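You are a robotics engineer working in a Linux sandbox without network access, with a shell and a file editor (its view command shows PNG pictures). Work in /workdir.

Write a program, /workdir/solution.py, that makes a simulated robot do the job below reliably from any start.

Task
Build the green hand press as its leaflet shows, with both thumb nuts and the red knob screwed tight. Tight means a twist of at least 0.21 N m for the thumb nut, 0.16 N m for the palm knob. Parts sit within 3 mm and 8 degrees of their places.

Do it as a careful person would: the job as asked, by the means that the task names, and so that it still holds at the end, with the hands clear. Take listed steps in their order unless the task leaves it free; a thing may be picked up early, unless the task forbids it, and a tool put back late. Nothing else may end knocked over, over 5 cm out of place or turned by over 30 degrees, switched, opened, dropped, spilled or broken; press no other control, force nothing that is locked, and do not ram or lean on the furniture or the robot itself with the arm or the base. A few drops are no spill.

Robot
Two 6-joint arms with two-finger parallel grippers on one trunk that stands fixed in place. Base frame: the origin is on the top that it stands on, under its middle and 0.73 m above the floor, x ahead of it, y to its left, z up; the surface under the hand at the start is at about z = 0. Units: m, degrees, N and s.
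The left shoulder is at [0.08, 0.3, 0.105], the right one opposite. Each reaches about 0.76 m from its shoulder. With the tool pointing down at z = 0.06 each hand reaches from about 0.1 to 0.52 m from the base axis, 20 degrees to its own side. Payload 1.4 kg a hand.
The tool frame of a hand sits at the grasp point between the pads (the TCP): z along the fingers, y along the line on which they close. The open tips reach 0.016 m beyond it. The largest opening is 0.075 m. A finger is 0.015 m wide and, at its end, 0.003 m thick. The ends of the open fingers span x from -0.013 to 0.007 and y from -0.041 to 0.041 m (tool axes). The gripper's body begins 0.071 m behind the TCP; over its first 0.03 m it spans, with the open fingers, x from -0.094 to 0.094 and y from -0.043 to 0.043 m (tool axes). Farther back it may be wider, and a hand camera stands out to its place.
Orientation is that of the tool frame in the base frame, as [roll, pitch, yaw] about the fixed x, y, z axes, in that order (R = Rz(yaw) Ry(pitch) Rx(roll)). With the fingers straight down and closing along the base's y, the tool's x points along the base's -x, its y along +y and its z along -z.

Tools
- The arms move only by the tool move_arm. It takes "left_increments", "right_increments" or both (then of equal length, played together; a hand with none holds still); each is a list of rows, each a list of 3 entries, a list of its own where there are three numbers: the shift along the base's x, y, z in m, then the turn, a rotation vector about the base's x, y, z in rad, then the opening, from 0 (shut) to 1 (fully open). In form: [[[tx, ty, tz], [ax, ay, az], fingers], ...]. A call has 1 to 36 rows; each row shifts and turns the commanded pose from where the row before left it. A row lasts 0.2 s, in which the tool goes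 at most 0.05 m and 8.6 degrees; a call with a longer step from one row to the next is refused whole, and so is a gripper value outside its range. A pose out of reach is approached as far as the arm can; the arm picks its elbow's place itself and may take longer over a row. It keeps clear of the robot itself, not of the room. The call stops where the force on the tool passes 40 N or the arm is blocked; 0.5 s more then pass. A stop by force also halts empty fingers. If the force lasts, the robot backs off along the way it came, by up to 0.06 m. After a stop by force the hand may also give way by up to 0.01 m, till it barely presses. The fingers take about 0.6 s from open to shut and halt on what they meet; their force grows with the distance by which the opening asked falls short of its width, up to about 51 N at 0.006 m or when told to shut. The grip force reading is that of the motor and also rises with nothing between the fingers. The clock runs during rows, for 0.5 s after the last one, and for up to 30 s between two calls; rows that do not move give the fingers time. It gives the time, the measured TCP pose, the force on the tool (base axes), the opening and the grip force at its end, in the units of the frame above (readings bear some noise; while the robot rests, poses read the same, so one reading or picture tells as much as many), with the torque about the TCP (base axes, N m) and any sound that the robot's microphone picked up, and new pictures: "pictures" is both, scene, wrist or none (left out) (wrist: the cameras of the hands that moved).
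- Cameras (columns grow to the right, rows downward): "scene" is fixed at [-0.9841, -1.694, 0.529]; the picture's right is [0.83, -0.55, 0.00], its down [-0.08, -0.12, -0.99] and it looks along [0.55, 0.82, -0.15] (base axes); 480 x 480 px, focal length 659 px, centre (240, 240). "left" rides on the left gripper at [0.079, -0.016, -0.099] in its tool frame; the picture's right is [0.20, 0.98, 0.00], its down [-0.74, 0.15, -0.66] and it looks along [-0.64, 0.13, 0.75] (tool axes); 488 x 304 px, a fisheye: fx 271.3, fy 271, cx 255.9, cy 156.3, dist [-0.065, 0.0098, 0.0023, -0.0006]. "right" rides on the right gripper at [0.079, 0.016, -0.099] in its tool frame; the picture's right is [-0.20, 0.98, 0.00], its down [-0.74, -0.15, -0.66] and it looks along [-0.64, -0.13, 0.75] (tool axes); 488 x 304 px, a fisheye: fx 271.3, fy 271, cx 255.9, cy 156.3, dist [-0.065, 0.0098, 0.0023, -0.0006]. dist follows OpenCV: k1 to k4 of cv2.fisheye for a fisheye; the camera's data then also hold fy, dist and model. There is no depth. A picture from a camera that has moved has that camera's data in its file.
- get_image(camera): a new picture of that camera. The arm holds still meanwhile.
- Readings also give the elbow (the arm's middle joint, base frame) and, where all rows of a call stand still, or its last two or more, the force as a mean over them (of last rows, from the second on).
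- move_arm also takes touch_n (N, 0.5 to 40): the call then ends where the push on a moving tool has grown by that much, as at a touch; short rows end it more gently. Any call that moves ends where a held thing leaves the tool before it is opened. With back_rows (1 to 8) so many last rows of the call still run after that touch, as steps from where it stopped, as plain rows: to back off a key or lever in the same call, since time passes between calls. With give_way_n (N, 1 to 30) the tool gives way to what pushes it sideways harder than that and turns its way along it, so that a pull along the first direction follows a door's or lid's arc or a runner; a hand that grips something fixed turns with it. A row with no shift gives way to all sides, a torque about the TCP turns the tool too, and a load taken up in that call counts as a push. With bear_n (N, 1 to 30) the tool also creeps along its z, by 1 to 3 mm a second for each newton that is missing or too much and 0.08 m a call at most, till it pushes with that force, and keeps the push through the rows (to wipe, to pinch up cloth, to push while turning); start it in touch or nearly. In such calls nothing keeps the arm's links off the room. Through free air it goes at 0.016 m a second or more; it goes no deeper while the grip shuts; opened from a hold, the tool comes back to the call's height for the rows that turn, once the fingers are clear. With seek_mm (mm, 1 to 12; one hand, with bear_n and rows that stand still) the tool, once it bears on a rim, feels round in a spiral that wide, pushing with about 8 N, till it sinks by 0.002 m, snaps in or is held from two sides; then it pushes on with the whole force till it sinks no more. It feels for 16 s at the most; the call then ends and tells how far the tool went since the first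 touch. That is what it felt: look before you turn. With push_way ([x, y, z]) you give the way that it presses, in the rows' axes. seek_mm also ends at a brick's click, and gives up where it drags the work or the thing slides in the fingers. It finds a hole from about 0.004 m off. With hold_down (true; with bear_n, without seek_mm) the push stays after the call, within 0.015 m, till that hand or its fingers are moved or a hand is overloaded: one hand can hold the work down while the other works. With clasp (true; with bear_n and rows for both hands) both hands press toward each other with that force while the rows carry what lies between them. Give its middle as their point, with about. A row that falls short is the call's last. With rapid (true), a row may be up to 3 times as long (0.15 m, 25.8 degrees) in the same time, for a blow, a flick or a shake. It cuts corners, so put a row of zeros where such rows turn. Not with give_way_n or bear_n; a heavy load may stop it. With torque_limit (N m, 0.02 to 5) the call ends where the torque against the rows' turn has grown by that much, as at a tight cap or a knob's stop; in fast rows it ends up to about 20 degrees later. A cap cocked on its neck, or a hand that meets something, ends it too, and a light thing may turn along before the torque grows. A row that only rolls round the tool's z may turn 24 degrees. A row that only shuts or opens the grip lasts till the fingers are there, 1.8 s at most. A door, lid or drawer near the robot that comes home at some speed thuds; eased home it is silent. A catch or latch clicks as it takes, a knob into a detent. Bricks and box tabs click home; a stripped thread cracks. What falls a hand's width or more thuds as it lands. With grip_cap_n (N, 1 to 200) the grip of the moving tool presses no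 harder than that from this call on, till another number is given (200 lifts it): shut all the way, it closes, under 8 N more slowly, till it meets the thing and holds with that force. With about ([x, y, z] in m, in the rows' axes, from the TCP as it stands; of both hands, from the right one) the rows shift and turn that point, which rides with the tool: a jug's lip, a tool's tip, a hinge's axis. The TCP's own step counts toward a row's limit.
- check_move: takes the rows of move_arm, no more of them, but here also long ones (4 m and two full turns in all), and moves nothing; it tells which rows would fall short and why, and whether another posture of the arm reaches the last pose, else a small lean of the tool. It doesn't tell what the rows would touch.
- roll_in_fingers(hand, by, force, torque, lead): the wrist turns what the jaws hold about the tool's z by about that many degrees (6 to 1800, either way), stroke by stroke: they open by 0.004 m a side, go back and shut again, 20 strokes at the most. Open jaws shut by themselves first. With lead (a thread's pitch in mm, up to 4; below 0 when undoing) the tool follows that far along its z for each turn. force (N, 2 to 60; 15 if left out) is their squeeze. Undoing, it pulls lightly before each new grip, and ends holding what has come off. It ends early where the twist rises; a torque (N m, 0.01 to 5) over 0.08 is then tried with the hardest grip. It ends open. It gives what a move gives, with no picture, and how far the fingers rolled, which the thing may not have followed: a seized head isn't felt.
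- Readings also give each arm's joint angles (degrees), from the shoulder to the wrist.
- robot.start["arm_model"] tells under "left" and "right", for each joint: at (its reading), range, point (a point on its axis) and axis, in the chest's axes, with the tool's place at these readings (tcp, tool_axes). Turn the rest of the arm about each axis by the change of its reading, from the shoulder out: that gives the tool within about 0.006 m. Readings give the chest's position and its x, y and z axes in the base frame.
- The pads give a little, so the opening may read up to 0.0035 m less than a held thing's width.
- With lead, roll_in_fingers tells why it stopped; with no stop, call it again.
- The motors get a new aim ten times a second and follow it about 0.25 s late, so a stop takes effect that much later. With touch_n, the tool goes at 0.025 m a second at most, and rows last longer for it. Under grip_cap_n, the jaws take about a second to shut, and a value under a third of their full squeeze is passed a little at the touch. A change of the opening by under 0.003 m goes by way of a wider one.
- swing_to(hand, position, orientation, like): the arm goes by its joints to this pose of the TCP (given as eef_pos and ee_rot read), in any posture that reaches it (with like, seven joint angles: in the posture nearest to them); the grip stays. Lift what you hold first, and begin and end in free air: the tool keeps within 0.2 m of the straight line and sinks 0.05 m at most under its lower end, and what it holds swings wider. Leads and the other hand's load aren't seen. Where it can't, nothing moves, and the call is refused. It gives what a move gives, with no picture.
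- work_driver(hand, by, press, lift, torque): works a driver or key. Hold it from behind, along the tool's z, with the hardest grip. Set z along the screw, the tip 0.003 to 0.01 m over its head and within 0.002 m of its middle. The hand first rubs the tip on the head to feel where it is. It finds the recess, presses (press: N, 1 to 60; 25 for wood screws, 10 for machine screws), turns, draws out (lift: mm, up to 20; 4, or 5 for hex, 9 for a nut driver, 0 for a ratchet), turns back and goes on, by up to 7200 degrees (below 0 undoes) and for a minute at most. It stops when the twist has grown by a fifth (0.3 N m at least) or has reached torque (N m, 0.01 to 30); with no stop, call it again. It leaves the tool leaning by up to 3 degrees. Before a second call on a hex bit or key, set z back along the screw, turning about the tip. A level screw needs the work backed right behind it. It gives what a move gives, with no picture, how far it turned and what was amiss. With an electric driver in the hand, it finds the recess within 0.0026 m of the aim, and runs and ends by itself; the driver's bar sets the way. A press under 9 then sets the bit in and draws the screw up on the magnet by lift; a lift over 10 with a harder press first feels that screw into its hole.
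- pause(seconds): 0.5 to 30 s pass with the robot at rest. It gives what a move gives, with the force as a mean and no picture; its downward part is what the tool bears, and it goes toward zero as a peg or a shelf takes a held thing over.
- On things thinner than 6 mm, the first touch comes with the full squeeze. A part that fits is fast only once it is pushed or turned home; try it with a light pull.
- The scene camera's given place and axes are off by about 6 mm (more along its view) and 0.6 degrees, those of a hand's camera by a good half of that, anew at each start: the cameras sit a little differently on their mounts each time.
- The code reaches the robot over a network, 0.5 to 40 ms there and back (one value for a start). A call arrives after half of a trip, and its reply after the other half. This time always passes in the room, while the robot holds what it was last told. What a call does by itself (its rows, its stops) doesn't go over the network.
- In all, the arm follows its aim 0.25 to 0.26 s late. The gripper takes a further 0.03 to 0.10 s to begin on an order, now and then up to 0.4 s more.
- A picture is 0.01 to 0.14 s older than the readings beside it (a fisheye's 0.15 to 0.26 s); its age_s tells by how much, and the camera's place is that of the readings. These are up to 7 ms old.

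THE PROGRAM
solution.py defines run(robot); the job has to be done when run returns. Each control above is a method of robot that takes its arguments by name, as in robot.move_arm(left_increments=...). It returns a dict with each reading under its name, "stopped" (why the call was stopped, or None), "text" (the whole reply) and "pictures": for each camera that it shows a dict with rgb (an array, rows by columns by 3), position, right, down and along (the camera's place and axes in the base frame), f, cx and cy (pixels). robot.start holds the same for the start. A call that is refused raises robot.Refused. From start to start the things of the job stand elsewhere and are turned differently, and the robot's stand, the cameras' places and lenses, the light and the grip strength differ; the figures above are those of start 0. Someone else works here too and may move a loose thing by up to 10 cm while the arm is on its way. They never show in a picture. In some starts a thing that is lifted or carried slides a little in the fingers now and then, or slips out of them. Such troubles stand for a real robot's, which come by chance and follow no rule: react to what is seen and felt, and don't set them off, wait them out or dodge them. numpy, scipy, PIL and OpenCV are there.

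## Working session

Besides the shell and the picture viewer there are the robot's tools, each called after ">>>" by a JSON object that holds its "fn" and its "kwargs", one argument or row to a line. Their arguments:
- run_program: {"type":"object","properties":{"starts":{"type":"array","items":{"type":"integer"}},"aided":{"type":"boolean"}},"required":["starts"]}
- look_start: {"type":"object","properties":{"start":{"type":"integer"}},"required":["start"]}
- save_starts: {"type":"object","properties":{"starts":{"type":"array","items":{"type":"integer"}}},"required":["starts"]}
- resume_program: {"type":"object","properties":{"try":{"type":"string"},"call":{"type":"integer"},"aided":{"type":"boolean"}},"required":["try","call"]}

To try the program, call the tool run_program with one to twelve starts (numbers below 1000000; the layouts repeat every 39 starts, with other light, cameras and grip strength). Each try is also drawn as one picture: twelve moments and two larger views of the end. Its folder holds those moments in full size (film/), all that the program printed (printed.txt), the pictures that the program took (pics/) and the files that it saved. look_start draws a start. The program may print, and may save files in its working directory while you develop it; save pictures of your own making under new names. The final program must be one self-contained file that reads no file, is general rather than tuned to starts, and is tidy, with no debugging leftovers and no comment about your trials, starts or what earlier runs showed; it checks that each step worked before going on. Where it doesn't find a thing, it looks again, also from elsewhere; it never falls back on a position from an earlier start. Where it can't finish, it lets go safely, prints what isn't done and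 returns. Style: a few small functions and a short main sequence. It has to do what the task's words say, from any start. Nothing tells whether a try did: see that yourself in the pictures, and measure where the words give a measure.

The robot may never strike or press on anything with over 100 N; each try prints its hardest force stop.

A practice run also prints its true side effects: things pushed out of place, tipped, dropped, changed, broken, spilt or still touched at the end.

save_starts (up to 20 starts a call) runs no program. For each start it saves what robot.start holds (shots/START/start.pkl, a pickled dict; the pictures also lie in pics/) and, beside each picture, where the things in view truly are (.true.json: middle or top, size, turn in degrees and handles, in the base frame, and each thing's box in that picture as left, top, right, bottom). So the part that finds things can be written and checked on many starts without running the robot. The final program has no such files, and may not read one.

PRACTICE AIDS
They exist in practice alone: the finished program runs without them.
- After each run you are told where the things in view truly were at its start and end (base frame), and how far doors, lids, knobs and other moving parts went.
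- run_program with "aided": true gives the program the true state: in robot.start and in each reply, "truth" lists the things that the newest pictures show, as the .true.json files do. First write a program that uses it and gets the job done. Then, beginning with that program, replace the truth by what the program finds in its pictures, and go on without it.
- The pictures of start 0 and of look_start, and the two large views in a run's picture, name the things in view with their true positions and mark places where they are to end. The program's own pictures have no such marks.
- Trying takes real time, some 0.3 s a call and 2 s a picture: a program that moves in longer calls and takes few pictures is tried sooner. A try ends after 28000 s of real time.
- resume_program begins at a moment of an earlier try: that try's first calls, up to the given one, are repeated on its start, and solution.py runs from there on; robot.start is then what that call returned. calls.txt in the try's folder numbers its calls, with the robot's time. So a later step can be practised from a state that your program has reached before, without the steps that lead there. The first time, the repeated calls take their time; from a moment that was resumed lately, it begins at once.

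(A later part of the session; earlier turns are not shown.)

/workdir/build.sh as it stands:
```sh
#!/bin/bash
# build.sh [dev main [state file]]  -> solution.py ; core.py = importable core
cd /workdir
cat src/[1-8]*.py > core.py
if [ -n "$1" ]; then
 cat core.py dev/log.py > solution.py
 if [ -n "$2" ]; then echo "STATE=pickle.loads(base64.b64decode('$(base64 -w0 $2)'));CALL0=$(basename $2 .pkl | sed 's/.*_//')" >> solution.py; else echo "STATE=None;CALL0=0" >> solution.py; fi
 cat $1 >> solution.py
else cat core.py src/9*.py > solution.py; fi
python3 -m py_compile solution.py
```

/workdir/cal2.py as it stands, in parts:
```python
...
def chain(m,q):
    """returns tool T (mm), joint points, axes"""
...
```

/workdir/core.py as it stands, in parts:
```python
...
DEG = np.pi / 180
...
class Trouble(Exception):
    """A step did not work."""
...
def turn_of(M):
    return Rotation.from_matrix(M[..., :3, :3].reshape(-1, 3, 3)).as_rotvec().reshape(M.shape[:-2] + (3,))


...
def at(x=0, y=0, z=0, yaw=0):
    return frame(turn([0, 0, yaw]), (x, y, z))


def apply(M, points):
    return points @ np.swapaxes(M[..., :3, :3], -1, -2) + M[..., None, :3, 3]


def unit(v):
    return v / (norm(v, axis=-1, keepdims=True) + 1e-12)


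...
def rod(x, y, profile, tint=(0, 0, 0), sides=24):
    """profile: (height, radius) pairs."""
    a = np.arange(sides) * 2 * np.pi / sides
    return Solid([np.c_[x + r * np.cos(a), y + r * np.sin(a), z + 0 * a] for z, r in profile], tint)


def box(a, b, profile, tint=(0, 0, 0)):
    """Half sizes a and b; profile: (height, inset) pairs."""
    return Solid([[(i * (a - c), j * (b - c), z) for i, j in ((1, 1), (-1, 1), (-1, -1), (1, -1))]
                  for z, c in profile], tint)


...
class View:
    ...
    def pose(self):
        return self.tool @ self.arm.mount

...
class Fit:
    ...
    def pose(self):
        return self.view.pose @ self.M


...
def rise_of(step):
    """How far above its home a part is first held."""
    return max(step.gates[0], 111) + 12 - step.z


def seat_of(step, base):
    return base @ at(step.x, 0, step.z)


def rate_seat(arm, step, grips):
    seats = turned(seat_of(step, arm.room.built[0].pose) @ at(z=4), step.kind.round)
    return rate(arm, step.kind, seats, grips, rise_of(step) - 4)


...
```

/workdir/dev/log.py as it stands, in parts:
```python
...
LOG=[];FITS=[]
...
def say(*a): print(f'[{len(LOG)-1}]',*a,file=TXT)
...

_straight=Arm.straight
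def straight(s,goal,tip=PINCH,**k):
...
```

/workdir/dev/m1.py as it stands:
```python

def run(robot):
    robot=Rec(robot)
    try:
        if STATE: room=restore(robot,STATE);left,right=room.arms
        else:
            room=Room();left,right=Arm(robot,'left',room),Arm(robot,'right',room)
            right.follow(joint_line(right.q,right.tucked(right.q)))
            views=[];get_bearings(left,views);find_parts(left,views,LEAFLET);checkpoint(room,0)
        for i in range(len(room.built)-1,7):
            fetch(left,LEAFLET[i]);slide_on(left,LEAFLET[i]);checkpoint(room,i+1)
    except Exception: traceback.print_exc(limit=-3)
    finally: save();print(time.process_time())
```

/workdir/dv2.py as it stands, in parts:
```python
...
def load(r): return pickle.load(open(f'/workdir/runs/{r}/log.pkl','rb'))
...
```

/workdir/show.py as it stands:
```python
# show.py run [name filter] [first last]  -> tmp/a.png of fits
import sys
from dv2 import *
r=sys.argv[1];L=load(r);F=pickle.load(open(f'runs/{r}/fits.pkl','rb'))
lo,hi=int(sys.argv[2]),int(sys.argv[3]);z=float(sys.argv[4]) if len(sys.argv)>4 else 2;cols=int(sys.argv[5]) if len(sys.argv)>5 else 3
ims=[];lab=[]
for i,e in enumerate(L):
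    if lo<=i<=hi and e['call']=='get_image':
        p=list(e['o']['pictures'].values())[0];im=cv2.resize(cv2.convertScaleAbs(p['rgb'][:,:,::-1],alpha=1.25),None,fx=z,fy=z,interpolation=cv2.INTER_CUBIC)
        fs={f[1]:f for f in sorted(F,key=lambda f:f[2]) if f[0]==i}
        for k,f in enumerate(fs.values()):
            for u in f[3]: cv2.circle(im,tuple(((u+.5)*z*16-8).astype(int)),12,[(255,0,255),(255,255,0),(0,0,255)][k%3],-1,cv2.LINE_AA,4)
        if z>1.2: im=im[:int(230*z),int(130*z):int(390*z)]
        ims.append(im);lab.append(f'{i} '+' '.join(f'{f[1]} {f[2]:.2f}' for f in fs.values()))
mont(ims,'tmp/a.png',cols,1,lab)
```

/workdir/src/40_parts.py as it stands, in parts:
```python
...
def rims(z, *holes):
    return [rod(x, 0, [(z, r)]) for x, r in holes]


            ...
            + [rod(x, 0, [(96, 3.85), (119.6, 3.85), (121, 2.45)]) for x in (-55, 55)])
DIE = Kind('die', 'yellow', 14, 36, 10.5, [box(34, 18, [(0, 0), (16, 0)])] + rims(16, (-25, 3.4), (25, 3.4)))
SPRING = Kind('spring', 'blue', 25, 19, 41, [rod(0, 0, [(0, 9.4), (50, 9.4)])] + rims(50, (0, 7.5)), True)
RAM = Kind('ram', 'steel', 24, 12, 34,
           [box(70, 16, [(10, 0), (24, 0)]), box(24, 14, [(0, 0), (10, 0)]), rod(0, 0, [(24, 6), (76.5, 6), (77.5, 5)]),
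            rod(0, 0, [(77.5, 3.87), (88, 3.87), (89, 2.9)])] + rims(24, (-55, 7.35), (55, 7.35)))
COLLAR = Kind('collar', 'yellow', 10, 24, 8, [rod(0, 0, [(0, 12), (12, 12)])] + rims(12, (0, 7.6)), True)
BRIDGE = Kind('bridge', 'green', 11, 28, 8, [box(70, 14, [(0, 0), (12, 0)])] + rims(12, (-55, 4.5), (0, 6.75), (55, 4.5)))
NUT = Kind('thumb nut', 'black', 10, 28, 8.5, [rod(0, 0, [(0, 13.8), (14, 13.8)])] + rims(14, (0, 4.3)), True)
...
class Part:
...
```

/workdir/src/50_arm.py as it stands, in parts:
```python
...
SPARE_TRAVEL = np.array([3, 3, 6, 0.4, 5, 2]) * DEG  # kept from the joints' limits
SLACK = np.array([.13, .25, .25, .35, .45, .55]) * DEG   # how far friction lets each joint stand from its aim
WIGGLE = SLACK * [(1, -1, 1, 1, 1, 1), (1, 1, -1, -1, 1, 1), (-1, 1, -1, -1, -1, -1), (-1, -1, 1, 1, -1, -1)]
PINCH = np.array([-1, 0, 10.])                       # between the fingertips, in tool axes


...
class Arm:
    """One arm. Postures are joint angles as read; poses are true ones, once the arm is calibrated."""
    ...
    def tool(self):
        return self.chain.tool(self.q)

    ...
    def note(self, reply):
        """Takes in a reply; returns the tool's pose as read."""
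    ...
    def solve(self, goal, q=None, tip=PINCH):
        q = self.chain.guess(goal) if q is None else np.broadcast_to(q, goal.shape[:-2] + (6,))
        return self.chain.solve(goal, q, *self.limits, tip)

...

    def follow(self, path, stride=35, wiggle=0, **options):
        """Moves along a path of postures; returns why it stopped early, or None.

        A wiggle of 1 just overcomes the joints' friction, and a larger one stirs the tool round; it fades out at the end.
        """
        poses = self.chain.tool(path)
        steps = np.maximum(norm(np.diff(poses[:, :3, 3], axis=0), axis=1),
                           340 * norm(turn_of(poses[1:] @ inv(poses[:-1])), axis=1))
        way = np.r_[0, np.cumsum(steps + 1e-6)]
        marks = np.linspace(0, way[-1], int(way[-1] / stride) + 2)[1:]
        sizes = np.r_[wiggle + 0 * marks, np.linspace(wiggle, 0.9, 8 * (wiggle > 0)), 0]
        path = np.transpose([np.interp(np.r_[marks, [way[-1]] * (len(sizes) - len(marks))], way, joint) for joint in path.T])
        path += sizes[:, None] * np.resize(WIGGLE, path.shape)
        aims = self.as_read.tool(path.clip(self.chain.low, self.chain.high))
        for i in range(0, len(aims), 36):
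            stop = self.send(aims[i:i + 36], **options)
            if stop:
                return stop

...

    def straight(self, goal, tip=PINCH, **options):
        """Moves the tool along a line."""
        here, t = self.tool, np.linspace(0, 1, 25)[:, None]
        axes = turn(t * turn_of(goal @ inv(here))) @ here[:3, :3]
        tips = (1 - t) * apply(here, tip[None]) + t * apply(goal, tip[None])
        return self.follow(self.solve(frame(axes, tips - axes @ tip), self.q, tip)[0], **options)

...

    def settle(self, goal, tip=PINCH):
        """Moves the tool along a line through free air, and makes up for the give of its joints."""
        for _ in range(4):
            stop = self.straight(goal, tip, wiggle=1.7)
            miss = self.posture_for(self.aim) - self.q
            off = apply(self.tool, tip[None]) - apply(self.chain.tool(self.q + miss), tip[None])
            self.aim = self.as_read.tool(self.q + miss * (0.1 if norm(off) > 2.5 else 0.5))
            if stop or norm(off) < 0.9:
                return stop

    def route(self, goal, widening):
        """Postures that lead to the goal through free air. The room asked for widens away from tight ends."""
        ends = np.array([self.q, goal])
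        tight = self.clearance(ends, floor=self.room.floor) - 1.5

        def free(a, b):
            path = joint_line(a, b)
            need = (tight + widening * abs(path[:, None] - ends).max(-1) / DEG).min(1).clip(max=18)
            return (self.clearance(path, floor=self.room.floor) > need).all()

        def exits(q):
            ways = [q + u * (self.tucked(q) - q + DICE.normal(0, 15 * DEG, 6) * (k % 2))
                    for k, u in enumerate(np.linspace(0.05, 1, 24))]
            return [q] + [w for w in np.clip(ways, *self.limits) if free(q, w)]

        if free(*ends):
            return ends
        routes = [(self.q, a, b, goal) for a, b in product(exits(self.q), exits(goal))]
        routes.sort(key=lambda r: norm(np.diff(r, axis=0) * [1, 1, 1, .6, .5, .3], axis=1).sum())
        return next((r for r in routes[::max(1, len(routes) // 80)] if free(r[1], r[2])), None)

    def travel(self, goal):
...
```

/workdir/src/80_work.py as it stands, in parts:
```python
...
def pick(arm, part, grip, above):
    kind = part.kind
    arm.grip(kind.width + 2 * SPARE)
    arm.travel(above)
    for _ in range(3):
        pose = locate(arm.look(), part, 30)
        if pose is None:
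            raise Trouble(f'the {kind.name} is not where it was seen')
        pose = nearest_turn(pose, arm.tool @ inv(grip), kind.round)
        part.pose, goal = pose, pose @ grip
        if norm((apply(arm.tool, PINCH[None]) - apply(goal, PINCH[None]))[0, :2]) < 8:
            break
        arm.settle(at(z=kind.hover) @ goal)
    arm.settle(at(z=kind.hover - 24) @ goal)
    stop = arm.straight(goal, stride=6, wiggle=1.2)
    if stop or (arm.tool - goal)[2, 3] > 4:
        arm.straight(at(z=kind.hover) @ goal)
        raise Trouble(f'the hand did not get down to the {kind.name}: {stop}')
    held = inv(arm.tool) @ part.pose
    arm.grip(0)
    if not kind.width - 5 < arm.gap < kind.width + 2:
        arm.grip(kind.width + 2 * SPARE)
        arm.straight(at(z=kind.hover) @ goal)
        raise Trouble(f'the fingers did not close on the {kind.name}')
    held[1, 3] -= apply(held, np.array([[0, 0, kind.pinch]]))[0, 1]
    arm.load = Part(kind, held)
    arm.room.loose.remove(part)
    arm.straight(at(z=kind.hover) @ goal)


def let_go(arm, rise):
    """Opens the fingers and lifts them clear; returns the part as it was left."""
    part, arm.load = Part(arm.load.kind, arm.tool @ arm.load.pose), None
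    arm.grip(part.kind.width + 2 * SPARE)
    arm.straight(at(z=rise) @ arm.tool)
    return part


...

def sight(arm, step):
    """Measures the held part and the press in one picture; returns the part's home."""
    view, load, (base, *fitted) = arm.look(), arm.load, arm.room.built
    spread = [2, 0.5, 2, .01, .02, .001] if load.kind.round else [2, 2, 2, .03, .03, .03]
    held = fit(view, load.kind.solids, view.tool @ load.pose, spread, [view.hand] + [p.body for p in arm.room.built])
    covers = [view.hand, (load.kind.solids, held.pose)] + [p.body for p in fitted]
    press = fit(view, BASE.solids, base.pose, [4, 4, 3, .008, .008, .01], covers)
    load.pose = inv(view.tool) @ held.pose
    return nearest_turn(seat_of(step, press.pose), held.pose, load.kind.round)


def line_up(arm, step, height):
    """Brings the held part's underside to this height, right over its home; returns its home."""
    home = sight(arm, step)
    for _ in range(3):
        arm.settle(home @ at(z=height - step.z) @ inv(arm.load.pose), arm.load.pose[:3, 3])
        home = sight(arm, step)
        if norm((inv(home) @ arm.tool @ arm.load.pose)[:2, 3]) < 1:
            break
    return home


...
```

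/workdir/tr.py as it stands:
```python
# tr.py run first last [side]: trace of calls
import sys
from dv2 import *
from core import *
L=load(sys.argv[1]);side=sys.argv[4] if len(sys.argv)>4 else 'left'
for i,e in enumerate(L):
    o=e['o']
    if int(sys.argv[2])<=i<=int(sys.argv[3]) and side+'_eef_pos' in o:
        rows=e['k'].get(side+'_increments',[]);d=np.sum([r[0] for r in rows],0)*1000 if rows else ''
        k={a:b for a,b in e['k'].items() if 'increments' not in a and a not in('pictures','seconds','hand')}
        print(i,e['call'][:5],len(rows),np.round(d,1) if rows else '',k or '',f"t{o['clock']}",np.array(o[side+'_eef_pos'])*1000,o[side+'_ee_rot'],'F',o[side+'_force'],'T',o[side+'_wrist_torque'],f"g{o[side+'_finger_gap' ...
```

>>> {"fn": "resume_program", "kwargs": {
  "try": "015_start3",
  "call": 49
}}

```text
start 3: the program ran to its end; ended at 240 s after 67 calls; force stops 0; side effects: none; picture: runs/016_start3/film.png
truly, at the start (base frame, m): brass die middle [0.411, 0.416, 0.008], turned -171.0 degrees; press ram middle [0.455, 0.293, 0.045], turned -108.0 degrees; press bridge middle [0.467, 0.009, 0.006], turned 69.0 degrees; return spring middle [0.258, 0.424, 0.025], turned -34.0 degrees; stop collar middle [0.277, 0.167, 0.006], turned 154.0 degrees; return spring middle [0.247, 0.296, 0.025], turned 141.0 degrees; stop collar middle [0.157, 0.193, 0.006], turned -45.0 degrees; thumb nut middle [0.426, 0.164, 0.007], turned 12.0 degrees; thumb nut middle [0.294, 0.028, 0.007], turned -142.0 degrees; palm knob middle [0.293, -0.115, 0.015], turned 149.0 degrees; separator drum middle [0.455, -0.254, 0.031], turned -86.0 degrees; orange rotor middle [0.273, -0.262, 0.013], turned -70.0 degrees; rotor nut middle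 [0.243, -0.357, 0.007], turned 90.0 degrees; catch cup middle [0.468, -0.482, 0.028], turned 90.0 degrees; gate rest middle [0.238, -0.452, 0.007], turned 0.0 degrees; hand press leaflet middle [0.626, 0.162, 0.133], turned -93.0 degrees
truly, at the end (base frame, m): brass die middle [0.411, 0.416, 0.008], turned -171.0 degrees; press ram middle [0.455, 0.293, 0.045], turned -108.0 degrees; press bridge middle [0.467, 0.009, 0.006], turned 69.0 degrees; return spring middle [0.258, 0.424, 0.025], turned -34.0 degrees; stop collar middle [0.277, 0.167, 0.006], turned 154.0 degrees; return spring middle [0.247, 0.296, 0.025], turned 141.0 degrees; stop collar middle [0.157, 0.193, 0.006], turned -45.0 degrees; thumb nut middle [0.426, 0.164, 0.007], turned 12.0 degrees; thumb nut middle [0.294, 0.028, 0.007], turned -142.0 degrees; palm knob middle [0.293, -0.115, 0.015], turned 149.0 degrees; orange rotor middle [0.273, -0.262, 0.013], turned -70.0 degrees; rotor nut middle [0.243, -0.357, 0.007], turned 90.0 degrees; gate rest middle [0.238, -0.452, 0.007], turned 0.0 degrees; separator drum middle [0.455, -0.254, 0.031], turned -86.0 degrees; hand press leaflet middle [0.626, 0.162, 0.133], turned -93.0 degrees; catch cup middle [0.468, -0.482, 0.028], turned 90.0 degrees
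0 settle [ 0.49  0.95 -0.95] [0.46 0.49 0.36] drift mean [-1.02  0.14  0.67] sd [0.78 0.35 0.59]
0.5 settle [ 0.57  0.48 -1.37] [0.4  0.4  0.55] drift mean [-1.22  0.36  0.49] sd [1.31 0.48 0.78]
0.8 settle [ 0.22  1.05 -1.03] [0.59 0.26 0.5 ] drift mean [-0.48  0.1   0.27] sd [2.31 0.93 0.77]
1.1 settle [ 0.02  0.75 -0.74] [0.6  0.52 0.79] drift mean [ 0.11 -0.28  0.38] sd [1.98 1.29 0.54]
```

```bash
cd /workdir; export OMP_NUM_THREADS=1; cat > ed.py <<'E'
def sub(f,a,b):
    s=open(f).read();assert s.count(a)==1,(f,a,s.count(a));open(f,'w').write(s.replace(a,b))
def block(f,a,b,new):
    s=open(f).read();i=s.index(a);j=s.index(b,i) if b else len(s);open(f,'w').write(s[:i]+new+s[j:])
E
python3 - <<'E'
from ed import *
f='src/50_arm.py'
block(f,"SLACK = ","PINCH =",'''SLACK = np.array([.13, .25, .25, .35, .45, .55]) * DEG   # how far friction lets each joint stand from its aim
SHAKE = SLACK * np.linspace(1.4, 0.35, 8)[:, None] * (2 * [(1, -1, 1, 1, 1, 1), (1, 1, -1, -1, 1, 1),
                                                           (-1, 1, -1, -1, -1, -1), (-1, -1, 1, 1, -1, -1)])
''')
block(f,"    def follow(","    def straight(",'''    def follow(self, path, stride=35, **options):
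        """Moves along a path of postures; returns why it stopped early, or None."""
        poses = self.chain.tool(path)
        steps = np.maximum(norm(np.diff(poses[:, :3, 3], axis=0), axis=1),
                           340 * norm(turn_of(poses[1:] @ inv(poses[:-1])), axis=1))
        way = np.r_[0, np.cumsum(steps + 1e-6)]
        marks = np.r_[np.linspace(0, way[-1], int(way[-1] / stride) + 2)[1:], way[-1]]
        path = np.transpose([np.interp(marks, way, joint) for joint in path.T])
        for i in range(0, len(path), 36):
            stop = self.send(self.as_read.tool(path[i:i + 36]), **options)
            if stop:
                return stop

    def send(self, aims, **options):
        rows = []
        for aim in aims:
            rows.append([((aim - self.aim)[:3, 3] / 1000).tolist(), turn_of(aim @ inv(self.aim)).tolist(), self.opening / 75])
            self.aim = aim
        reply = self.robot.move_arm(**{self.side + '_increments': rows}, pictures='none', **options)
        reached = self.note(reply)
        stop = reply['stopped'] or next((key for key in reply if 'out of reach' in key), None)
        if stop:
            self.aim = reached
        return stop

''')
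block(f,"    def settle(","    def route(",'''    def settle(self, goal, tip=PINCH):
        """Shakes the joints loose just over the goal and comes down on it, till their give is made up for."""
        path = self.solve(np.array([at(z=z) @ goal for z in [5] * 9 + [3, 1.5, 0, 0]]), self.q, tip)[0]
        wanted = apply(self.chain.tool(path[-1]), tip[None])
        path[:8] += SHAKE
        stop = norm((goal - self.tool)[:3, 3]) > 8 and self.straight(at(z=5) @ goal, tip)
        for _ in range(4):
            stop = stop or self.send(self.as_read.tool(path.clip(self.chain.low, self.chain.high)))
            off = (apply(self.tool, tip[None]) - wanted)[0] * [1, 1, 0.4]
            if stop or norm(off) < 0.7:
                return stop
            self.aim = self.as_read.tool(self.q + (path[-1] - self.q) * (0.1 if norm(off) > 2 else 0.4))

''')
f='src/40_parts.py'
sub(f,"box(34, 18, [(0, 0), (16, 0)])","box(33.7, 17.7, [(0.2, 0), (15.8, 0)])")
sub(f,"25, 19, 41, [rod(0, 0, [(0, 9.4), (50, 9.4)])] + rims(50, (0, 7.5))","25, 19, 35, [rod(0, 0, [(0.8, 9.15), (49.2, 9.15)])] + rims(49.2, (0, 7.5))")
sub(f,"box(70, 16, [(10, 0), (24, 0)])","box(69.75, 15.75, [(10.2, 0), (23.8, 0)])")
sub(f,"box(70, 14, [(0, 0), (12, 0)])","box(69.75, 13.75, [(0.2, 0), (11.8, 0)])")
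sub(f,"[(0, 12), (12, 12)])] + rims(12, (0, 7.6))","[(0.2, 11.8), (11.8, 11.8)])] + rims(12, (0, 7.6))")
f='src/80_work.py'
sub(f,"stride=6, wiggle=1.2","stride=6")
sub(f,"spread = [2, 0.5, 2, .01, .02, .001] if","spread = [2, 0.5, 2, .01, .05, .001] if")
block(f,"def line_up(",None,'''def line_up(arm, step, height, aside):
    """Brings the held part's underside to this height, over its home or a little aside of it; returns that place."""
    home = at(*aside) @ sight(arm, step)
    for _ in range(3):
        arm.settle(home @ at(z=height - step.z) @ inv(arm.load.pose), arm.load.pose[:3, 3])
        home = at(*aside) @ sight(arm, step)
        if norm((inv(home) @ arm.tool @ arm.load.pose)[:2, 3]) < 0.9:
            break
    return home


def lower(arm, step, home, height, **options):
    """Lowers the held part's underside to this height; returns by how much it falls short."""
    arm.straight(home @ at(z=height - step.z) @ inv(arm.load.pose), arm.load.pose[:3, 3], **options)
    return (inv(home) @ arm.tool @ arm.load.pose)[2, 3] + step.z - height


def bring_over(arm, step):
    spare, postures = rate_seat(arm, step, inv(arm.load.pose)[None])
    arm.travel(postures[0, (spare[0] - 2 * abs(postures[0, :, 5])).argmax()])


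def pass_gate(arm, step, gate):
    """Lowers the held part past a place where it can catch; if it does, tries again a little aside."""
    for ahead, across in SEARCH:
        aside = unit(arm.tool[:2, 0]) * ahead + unit(arm.tool[:2, 1]) * across
        home = line_up(arm, step, gate + 3, aside)
        if all(lower(arm, step, home, gate - depth, stride=2) < 2.5 for depth in (4, 8)):
            return home
        sight(arm, step)
        lower(arm, step, home, gate + 6)
    raise Trouble(f'the {step.kind.name} did not go on')


def slide_on(arm, step):
    bring_over(arm, step)
    for gate in step.gates:
        home = pass_gate(arm, step, gate)
    if step.kind is not DIE and lower(arm, step, home, step.z - 3, stride=4, touch_n=15) > 7:
        raise Trouble(f'the {step.kind.name} did not go home')
    sight(arm, step)
    let_go(arm, rise_of(step) + 10)
    arm.room.built.append(Part(step.kind, seat_of(step, arm.room.built[0].pose)))
''')
sub(f,"def sight(","SEARCH = [(0, 0), (-1.8, 0), (1.8, 0), (0, 0), (0, 1.8), (0, -1.8), (-3.2, 0), (3.2, 0), (-1.5, 1.5), (1.5, -1.5)]\n\n\ndef sight(")
f='dev/log.py'
block(f,"_straight=Arm.straight",None,'''_settle=Arm.settle
def settle(s,goal,tip=PINCH,**k):
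    n=len(LOG);r=_settle(s,goal,tip,**k);say('    settle',len(LOG)-n,'left',(apply(s.tool,tip[None])-apply(goal,tip[None]))[0],turn_of(s.tool@inv(goal))/DEG,'F',s.force)
    return r
Arm.settle=settle
''')
E
./build.sh dev/m1.py runs/015_start3/state_0_49.pkl
```

```text
(no output)
```

>>> {"fn": "resume_program", "kwargs": {
  "try": "015_start3",
  "call": 49,
  "aided": true
}}

```text
start 3: the program ran to its end; ended at 355 s after 148 calls; force stops 0; side effects: none; picture: runs/017_start3/film.png
truly, at the start (base frame, m): brass die middle [0.411, 0.416, 0.008], turned -171.0 degrees; press ram middle [0.455, 0.293, 0.045], turned -108.0 degrees; press bridge middle [0.467, 0.009, 0.006], turned 69.0 degrees; return spring middle [0.258, 0.424, 0.025], turned -34.0 degrees; stop collar middle [0.277, 0.167, 0.006], turned 154.0 degrees; return spring middle [0.247, 0.296, 0.025], turned 141.0 degrees; stop collar middle [0.157, 0.193, 0.006], turned -45.0 degrees; thumb nut middle [0.426, 0.164, 0.007], turned 12.0 degrees; thumb nut middle [0.294, 0.028, 0.007], turned -142.0 degrees; palm knob middle [0.293, -0.115, 0.015], turned 149.0 degrees; separator drum middle [0.455, -0.254, 0.031], turned -86.0 degrees; orange rotor middle [0.273, -0.262, 0.013], turned -70.0 degrees; rotor nut middle [0.243, -0.357, 0.007], turned 90.0 degrees; catch cup middle [0.468, -0.482, 0.028], turned 90.0 degrees; gate rest middle [0.238, -0.452, 0.007], turned 0.0 degrees; hand press leaflet middle [0.626, 0.162, 0.133], turned -93.0 degrees
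truly, at the end (base frame, m): brass die middle [0.348, 0.188, 0.026], turned 90.0 degrees; press ram middle [0.455, 0.293, 0.045], turned -108.0 degrees; press bridge middle [0.467, 0.009, 0.006], turned 69.0 degrees; return spring middle [0.348, 0.133, 0.043], turned 45.0 degrees; stop collar middle [0.277, 0.167, 0.006], turned 154.0 degrees; return spring middle [0.348, 0.244, 0.043], turned -170.0 degrees; stop collar middle [0.157, 0.193, 0.006], turned -45.0 degrees; thumb nut middle [0.426, 0.164, 0.007], turned 12.0 degrees; thumb nut middle [0.294, 0.028, 0.007], turned -142.0 degrees; palm knob middle [0.293, -0.115, 0.015], turned 149.0 degrees; hand press leaflet middle [0.626, 0.162, 0.133], turned -93.0 degrees; orange rotor middle [0.273, -0.262, 0.013], turned -70.0 degrees; rotor nut middle [0.243, -0.357, 0.007], turned 90.0 degrees; gate rest middle [0.238, -0.452, 0.007], turned 0.0 degrees; separator drum middle [0.455, -0.254, 0.031], turned -86.0 degrees; catch cup middle [0.468, -0.482, 0.028], turned 90.0 degrees
Traceback (most recent call last):
  File "solution.py", line 1025, in fetch
    pick(arm, part, grip, above)
    ~~~~^^^^^^^^^^^^^^^^^^^^^^^^
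  File "solution.py", line 1122, in f
    r=g(*a,**k);t=show(r,*a)
  File "solution.py", line 984, in pick
    raise Trouble(f'the hand did not get down to the {kind.name}: {stop}')
<run_path>.Trouble: the hand did not get down to the ram: None
17.131851592
```

```bash
cd /workdir; cut -c1-170 runs/017_start3/dev.txt | grep -v "fit base"; ls runs/017_start3/*.pkl;  python3 show.py 017_start3 135 150 2 3
```

```text
[2]  -> choose_grip [412.5 415. ] merit 6.5 pitch 20 at [-4.36  0.   19.55] q [ 16.98  13.98 103.11  44.41  -1.38 -12.48] direct True
[2] pick die
[8]   fit die q0.97 n186 moved [ 0.84 -0.43 -0.98  0.03  0.05 -1.49]
[10]     settle 2 left [-0.04 -0.12  1.56] [-0.06  0.07  0.14] F [-0.2  0.4  1. ]
[18]   fit die q0.87 n145 moved [ 0.21  0.28 -0.36  0.47  0.06  0.08]
[18]  -> sight off [ -0.46   0.78 119.6    0.75   0.91   0.65] in hand [   1.18    0.29   21.06 -179.55  -19.78 -179.83] gap 35.8 F [-1.5 -0.1 -4.3]
[23]     settle 5 left [-1.07  0.89  0.88] [0.02 0.18 0.24] F [ 1.1 -0.3 -2.2]
[25]   fit die q0.86 n71 moved [ 0.69 -0.17 -0.37  0.32 -0.13 -0.27]
[25]  -> sight off [-0.2  -0.88 32.69  0.01  0.15 -0.21] in hand [   0.66    0.12   21.64 -179.33  -19.65 -179.54] gap 35.8 F [ 0.1  0.  -3.2]
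[26]     settle 1 left [0.09 0.17 0.1 ] [0.07 0.19 0.12] F [-0.2  0.2 -3.7]
[28]   fit die q0.84 n65 moved [ 0.46  0.11 -0.36 -0.03 -0.32  0.2 ]
[28]  -> sight off [ 0.8  -0.09 31.68 -0.14 -0.66  0.23] in hand [   0.35    0.24   22.14 -179.3   -19.33 -179.75] gap 35.8 F [ 0.5  0.6 -2.8]
[29]  -> lower to 25 short 0.5 [ 2.4  -0.1   7.06 -0.04 -0.67 -0.04] F [ 0.9 -0.2 -2.5]
[30]  -> lower to 21 short 0.4 [ 1.39  0.14  2.96 -0.04 -0.67  0.16] F [ 0.1 -0.8 -1.6]
[32]   fit die q0.81 n62 moved [-0.42  0.14  0.17  0.07  0.13  0.26]
[32]  -> sight off [ 1.21  0.25 21.63  0.1  -0.55  0.34] in hand [   0.69    0.38   21.84 -179.13  -19.45  179.98] gap 35.8 F [ 0.4 -0.7 -2.6]
[32] let_go
[34]  -> choose_grip [257.5 440. ] merit 8.5 pitch -5 at [-0.12  0.04 45.05] q [ 23.4    3.6  108.51  72.89   4.43 -49.22] direct True
[34]  -> choose_grip [252.5 295. ] merit 8.5 pitch -5 at [-0.12 -0.02 45.05] q [ -0.54  -1.6  113.87  74.01   0.09   4.58] direct True
[34] pick spring
[39]   fit spring q0.87 n74 moved [-0.4   0.56  0.24  0.08 -0.05 -0.  ]
[42]     settle 3 left [ 0.24 -0.45 -0.74] [ 0.18 -0.22  0.16] F [0.5 0.1 0.2]
[44]   fit spring q0.90 n77 moved [ 0.06  0.92  0.16  0.22 -0.05 -0.  ]
[47]     settle 3 left [ 0.18 -0.27  0.49] [ 0.08 -0.12 -0.1 ] F [0.2 0.  0.6]
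[55]   fit spring q0.91 n56 moved [ 0.23  0.23 -0.93 -0.02  0.07 -0.  ]
[55]  -> sight off [  2.57  -3.43 132.48  -3.8    0.37   0.01] in hand [ -5.28   0.22  46.44 178.18   4.5  159.94] gap 17.4 F [-1.1  0.8 -0.9]
[59]     settle 4 left [-0.17 -0.62 -0.26] [-0.86 -1.56  0.31] F [0.  0.5 0.1]
[61]   fit spring q0.80 n56 moved [-0.09  0.04  0.01  0.04  0.12  0.  ]
[61]  -> sight off [ -1.49   0.08 123.19  -1.67   0.84  -0.01] in hand [ -5.17   0.22  46.44 178.22   4.38 159.94] gap 17.4 F [-0.7  0.8  1. ]
[62]     settle 1 left [ 0.41 -0.25 -0.63] [-0.89 -1.53  0.2 ] F [0.2 0.  0.1]
[64]   fit spring q0.82 n57 moved [-0.14  0.02 -0.11  0.03  0.21  0.  ]
[64]  -> sight off [ -1.06  -0.36 123.4   -1.54   0.76  -0.03] in hand [ -5.04   0.2   46.56 178.25   4.17 159.95] gap 17.4 F [ 0.3 -1.   0. ]
[68]     settle 4 left [-0.6   0.77  0.23] [-0.84 -1.51  0.38] F [-0.1 -0.3 -0.8]
[70]   fit spring q0.82 n56 moved [ 0.23 -0.02 -0.24  0.02 -0.13 -0.  ]
[70]  -> sight off [  1.21   0.64 124.19  -1.71   0.35  -0.03] in hand [ -5.29   0.25  46.79 178.27   4.29 159.95] gap 17.4 F [-0.3  0.5 -0.2]
[71]  -> lower to 117 short 0.3 [-0.77  0.58 98.91 -0.5   0.09 -0.31] F [0.  0.2 0.5]
[72]  -> lower to 113 short 0.7 [-0.19  1.79 95.27  0.17 -0.12 -0.35] F [ 0.4 -1.2  0.2]
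[74]   fit spring q0.80 n56 moved [ 0.3   0.03 -0.23  0.11 -0.17 -0.  ]
[74]  -> sight off [ -0.26   1.63 113.38   0.38  -0.23  -0.07] in hand [ -5.58   0.39  47.   178.38   4.46 159.94] gap 17.4 F [-0.5 -0.2 -0.2]
[79]     settle 5 left [-0.11  0.8   0.9 ] [-0.05 -0.16 -0.03] F [ 0.3 -0.6  1. ]
[81]   fit spring q0.86 n56 moved [-0.19 -0.    0.06 -0.02  0.13 -0.  ]
[81]  -> sight off [ 0.85  0.22 99.57 -0.1   0.18 -0.08] in hand [ -5.4    0.32  46.95 178.36   4.33 159.94] gap 17.4 F [ 0.3 -0.8  0.7]
[82]  -> lower to 92 short -0.1 [-0.59  0.22 73.47 -0.1   0.18 -0.28] F [ 0.5  0.1 -0.5]
[83]  -> lower to 88 short 0.1 [-0.82  0.39 69.67 -0.1   0.18 -0.28] F [ 1.7 -0.1  0.3]
[84]  -> lower to 15.399999999999999 short 2.4 [-1.5   1.24 -0.64 -0.23  0.14 -0.37] F [-0.1  0.2  1.1]
[86]   fit spring q0.75 n24 moved [-0.08  0.03 -0.15 -0.04  0.08 -0.  ]
[86]  -> sight off [-0.28  0.12 17.35 -0.42  0.32 -0.01] in hand [ -5.32   0.32  47.11 178.32   4.25 159.95] gap 17.4 F [ 0.2 -0.1  0.4]
[86] let_go
[88]  -> choose_grip [252.5 295. ] merit 8.5 pitch -5 at [-0.12 -0.02 45.05] q [ -0.54  -1.6  113.87  74.01   0.09   4.58] direct True
[88] pick spring
[92]   fit spring q0.78 n75 moved [-0.04  0.18  0.3   0.1  -0.06 -0.  ]
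[96]     settle 4 left [ 0.09 -0.02  1.18] [ 0.03 -0.27  0.14] F [0.1 0.5 0.8]
[98]   fit spring q0.73 n75 moved [-0.67 -1.51  0.46  0.07 -0.01 -0.  ]
[103]     settle 5 left [-0.02 -0.2   0.46] [ 0.04 -0.02  0.  ] F [0.6 0.2 0.4]
[111]   fit spring q0.69 n57 moved [-0.77  0.24 -0.71 -0.06  1.42 -0.  ]
[111]  -> sight off [  2.69  -1.71 132.34  -3.56  -1.07  -0.01] in hand [  -4.71    0.34   45.83 -179.24    3.48 -170.08] gap 17.4 F [-0.3 -0.1 -0.6]
[115]     settle 4 left [0.43 0.47 0.55] [-0.2  -1.61  0.26] F [-0.3 -1.   0. ]
[117]   fit spring q0.77 n56 moved [ 0.3   0.11 -0.55 -0.2   0.07 -0.  ]
[117]  -> sight off [  1.86   0.22 124.21  -1.54  -0.75  -0.02] in hand [  -5.06    0.4    46.36 -179.44    3.41 -170.08] gap 17.4 F [ 0.7  0.2 -0.7]
[119]     settle 2 left [-0.3   0.36 -0.07] [-0.27 -1.27  0.15] F [-0.6 -0.3 -0.5]
[121]   fit spring q0.72 n55 moved [ 0.17  0.06 -0.39 -0.12  0.14 -0.  ]
[121]  -> sight off [  0.07   0.02 123.41  -1.39  -0.59  -0.07] in hand [  -5.26    0.43   46.74 -179.56    3.28 -170.08] gap 17.4 F [-1.2 -0.3 -0.9]
[122]  -> lower to 117 short -0.1 [-1.09  0.76 98.51 -0.24  0.19 -0.24] F [-1.3  0.  -0.2]
[123]  -> lower to 113 short -0.4 [-2.78  0.97 94.24  0.05  0.31 -0.46] F [0.3 0.4 0.4]
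[125]   fit spring q0.74 n56 moved [-0.17 -0.07 -0.02 -0.07  0.24 -0.  ]
[125]  -> sight off [ -2.54   1.27 112.16  -0.01   0.73  -0.07] in hand [  -5.08    0.39   46.77 -179.64    3.04 -170.09] gap 17.4 F [0.7 0.8 0.8]
[128]     settle 3 left [-0.37 -0.33 -0.62] [0.11 0.22 0.04] F [1.3 0.1 1.6]
[130]   fit spring q0.76 n55 moved [ 0.08  0.   -0.08 -0.14  0.02 -0.  ]
[130]  -> sight off [-0.3  -0.23 98.5   0.19  0.06 -0.06] in hand [  -5.16    0.38   46.85 -179.78    3.02 -170.09] gap 17.4 F [ 1.1  0.9 -0.2]
[131]  -> lower to 92 short -0.9 [ 0.21  0.67 72.67  0.39 -0.03  0.04] F [ 2.3  0.  -0.2]
[132]  -> lower to 88 short -1.5 [-0.42  0.92 68.08  0.39 -0.03 -0.06] F [1.8 0.3 0.5]
[133]  -> lower to 15.399999999999999 short 0.7 [ 0.85  1.73 -2.25  0.42 -0.33  0.05] F [0.5 1.  3.7]
[135]   fit spring q0.75 n16 moved [-0.3   0.02 -0.15  0.04  0.16  0.  ]
[135]  -> sight off [ 1.06  1.65 16.04  0.42 -0.22 -0.06] in hand [  -4.88    0.44   47.01 -179.73    2.85 -170.09] gap 17.4 F [-0.2  1.5  4.9]
[135] let_go
[137]  -> choose_grip [457.5 292.5] merit 11.9 pitch 5 at [-0.48  1.8  43.87] q [-2.3  37.56 51.08 87.6   0.77 -8.61] direct True
[137] pick ram
[141]   fit ram q0.88 n276 moved [ 0.15  1.04 -1.61 -0.13 -0.16  1.64]
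[146]     settle 5 left [-0.47 -0.19  0.96] [0.05 0.15 0.01] F [2.  0.3 0.7]
runs/017_start3/fits.pkl
runs/017_start3/log.pkl
runs/017_start3/state_1_83.pkl
runs/017_start3/state_2_137.pkl
runs/017_start3/state_3_186.pkl
```

View /workdir/tmp/a.png

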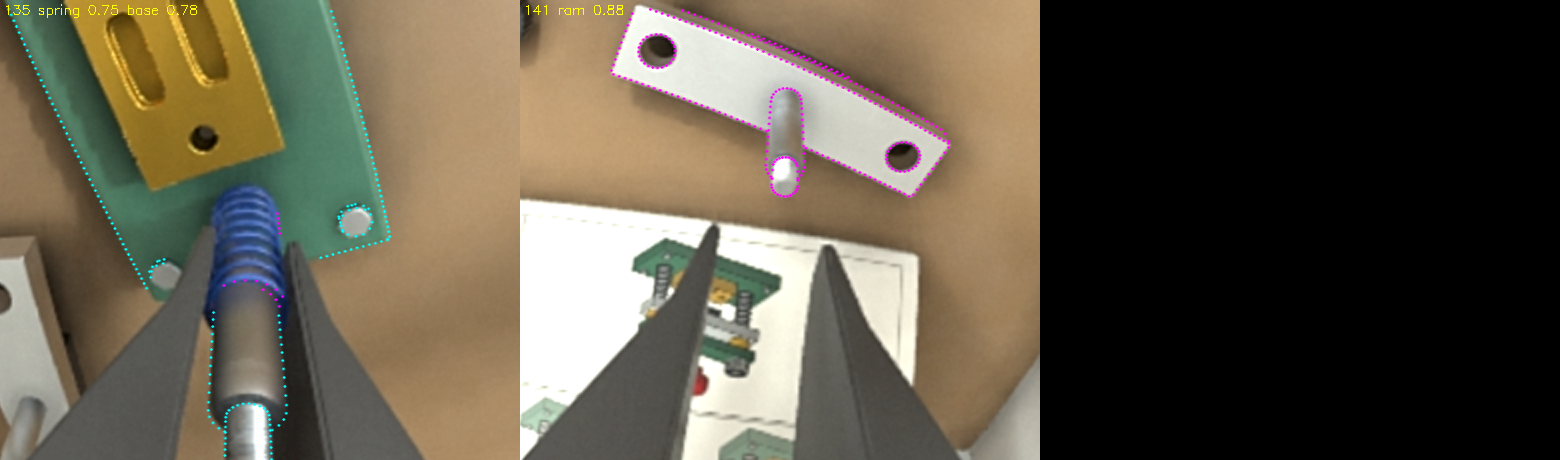

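```bash
cd /workdir; python3 - <<'E'
import re
s=open('tr.py').read()
open('tr.py','w').write(s)
E
python3 tr.py 017_start3 141 149
```

```text
142 move_ 2 [ -2.7   3.8 -20.7]  t337.9 [450.9 295.5 115.8] [179.2, 3.1, 170.1] F [2.2, -0.7, 0.4] T [0.02, 0.04, -0.01] g24.4/0.0 
143 move_ 13 [-0.  0. -5.]  t341.0 [453.4 295.9 113. ] [178.7, 3.4, 170.5] F [0.7, -0.3, 0.2] T [0.02, 0.0, 0.0] g24.4/0.0 
144 move_ 13 [ 0.4  0.5 -0.6]  t344.2 [453.  296.  108.5] [178.8, 3.3, 170.6] F [1.6, -0.2, 1.0] T [0.01, 0.02, -0.02] g24.4/0.1 
145 move_ 13 [0.6 0.4 2.1]  t347.3 [453.2 297.7 112.4] [178.5, 3.7, 170.8] F [2.5, 0.3, 0.5] T [0.02, 0.03, 0.01] g24.4/0.0 
146 move_ 13 [ 0.5 -0.6 -0.2]  t350.4 [453.6 296.5 113. ] [178.5, 3.5, 170.7] F [2.0, 0.3, 0.7] T [0.03, 0.02, -0.02] g24.4/0.1 
147 move_ 13 [  0.  -0. -69.]  t353.6 [453.7 296.4  47. ] [178.4, 3.9, 170.7] F [0.6, 0.3, 0.5] T [-0.03, 0.03, -0.01] g24.4/0.0 
148 move_ 4 [-0.  0. 93.]  t354.9 [455.8 296.3 137.7] [178.3, 4.7, 170.6] F [-2.5, 0.4, -1.0] T [-0.02, -0.02, -0.01] g24.4/0.0 
```

```bash
cd /workdir; python3 - <<'E'
from ed import *
f='src/80_work.py'
sub(f,"    stop = arm.straight(goal, stride=6)\n","    stop = arm.straight(goal, stride=6) or arm.send([at(*0.8 * (goal - arm.tool)[:3, 3].clip(-4, 4)) @ arm.aim] * 2)\n")
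sub(f,"        arm.settle(at(z=kind.hover) @ goal)\n    arm.settle(at(z=kind.hover - 24) @ goal)","        arm.straight(at(z=kind.hover) @ goal)\n    arm.settle(at(z=kind.hover - 24) @ goal, within=1.5)")
sub('src/50_arm.py',"def settle(self, goal, tip=PINCH):","def settle(self, goal, tip=PINCH, within=0.7):")
sub('src/50_arm.py',"norm(off) < 0.7:","norm(off) < within:")
E
tail -3 runs/017_start3/calls.txt; grep -n "" runs/017_start3/calls.txt | sed -n '48,52p;185,187p'; ./build.sh dev/m1.py runs/017_start3/state_3_186.pkl
```

```text
195 350.4 s move_arm
196 353.6 s move_arm
197 354.9 s move_arm
48:48 93.2 s pause
49:49 93.2 s get_image
50:50 95.1 s pause
51:51 95.2 s get_image
52:52 96.9 s move_arm
185:185 328.9 s move_arm
186:186 330.5 s move_arm
187:187 332.4 s move_arm
```

>>> {"fn": "resume_program", "kwargs": {
  "try": "017_start3",
  "call": 186,
  "aided": true
}}

```text
start 3: the program ran to its end; ended at 621 s after 183 calls; force stops 0; side effects: none; picture: runs/018_start3/film.png
truly, at the start (base frame, m): brass die middle [0.411, 0.416, 0.008], turned -171.0 degrees; press ram middle [0.455, 0.293, 0.045], turned -108.0 degrees; press bridge middle [0.467, 0.009, 0.006], turned 69.0 degrees; return spring middle [0.258, 0.424, 0.025], turned -34.0 degrees; stop collar middle [0.277, 0.167, 0.006], turned 154.0 degrees; return spring middle [0.247, 0.296, 0.025], turned 141.0 degrees; stop collar middle [0.157, 0.193, 0.006], turned -45.0 degrees; thumb nut middle [0.426, 0.164, 0.007], turned 12.0 degrees; thumb nut middle [0.294, 0.028, 0.007], turned -142.0 degrees; palm knob middle [0.293, -0.115, 0.015], turned 149.0 degrees; separator drum middle [0.455, -0.254, 0.031], turned -86.0 degrees; orange rotor middle [0.273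, -0.262, 0.013], turned -70.0 degrees; rotor nut middle [0.243, -0.357, 0.007], turned 90.0 degrees; catch cup middle [0.468, -0.482, 0.028], turned 90.0 degrees; gate rest middle [0.238, -0.452, 0.007], turned 0.0 degrees; hand press leaflet middle [0.626, 0.162, 0.133], turned -93.0 degrees
truly, at the end (base frame, m): brass die middle [0.348, 0.188, 0.026], turned 90.0 degrees; press ram middle [0.348, 0.188, 0.103], turned -90.0 degrees; press bridge middle [0.348, 0.188, 0.102], turned 90.0 degrees; return spring middle [0.348, 0.133, 0.043], turned 45.0 degrees; return spring middle [0.348, 0.244, 0.043], turned -169.0 degrees; stop collar middle [0.348, 0.243, 0.088], turned -23.0 degrees; thumb nut middle [0.426, 0.164, 0.007], turned 12.0 degrees; thumb nut middle [0.294, 0.028, 0.007], turned -142.0 degrees; palm knob middle [0.293, -0.115, 0.015], turned 149.0 degrees; orange rotor middle [0.273, -0.262, 0.013], turned -70.0 degrees; rotor nut middle [0.243, -0.357, 0.007], turned 90.0 degrees; gate rest middle [0.238, -0.452, 0.007], turned 0.0 degrees; separator drum middle [0.455, -0.254, 0.031], turned -86.0 degrees; hand press leaflet middle [0.626, 0.162, 0.133], turned -93.0 degrees; catch cup middle [0.468, -0.482, 0.028], turned 90.0 degrees; feed hopper middle [0.398, -0.587, 0.023], turned 90.0 degrees
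22.445587643
```

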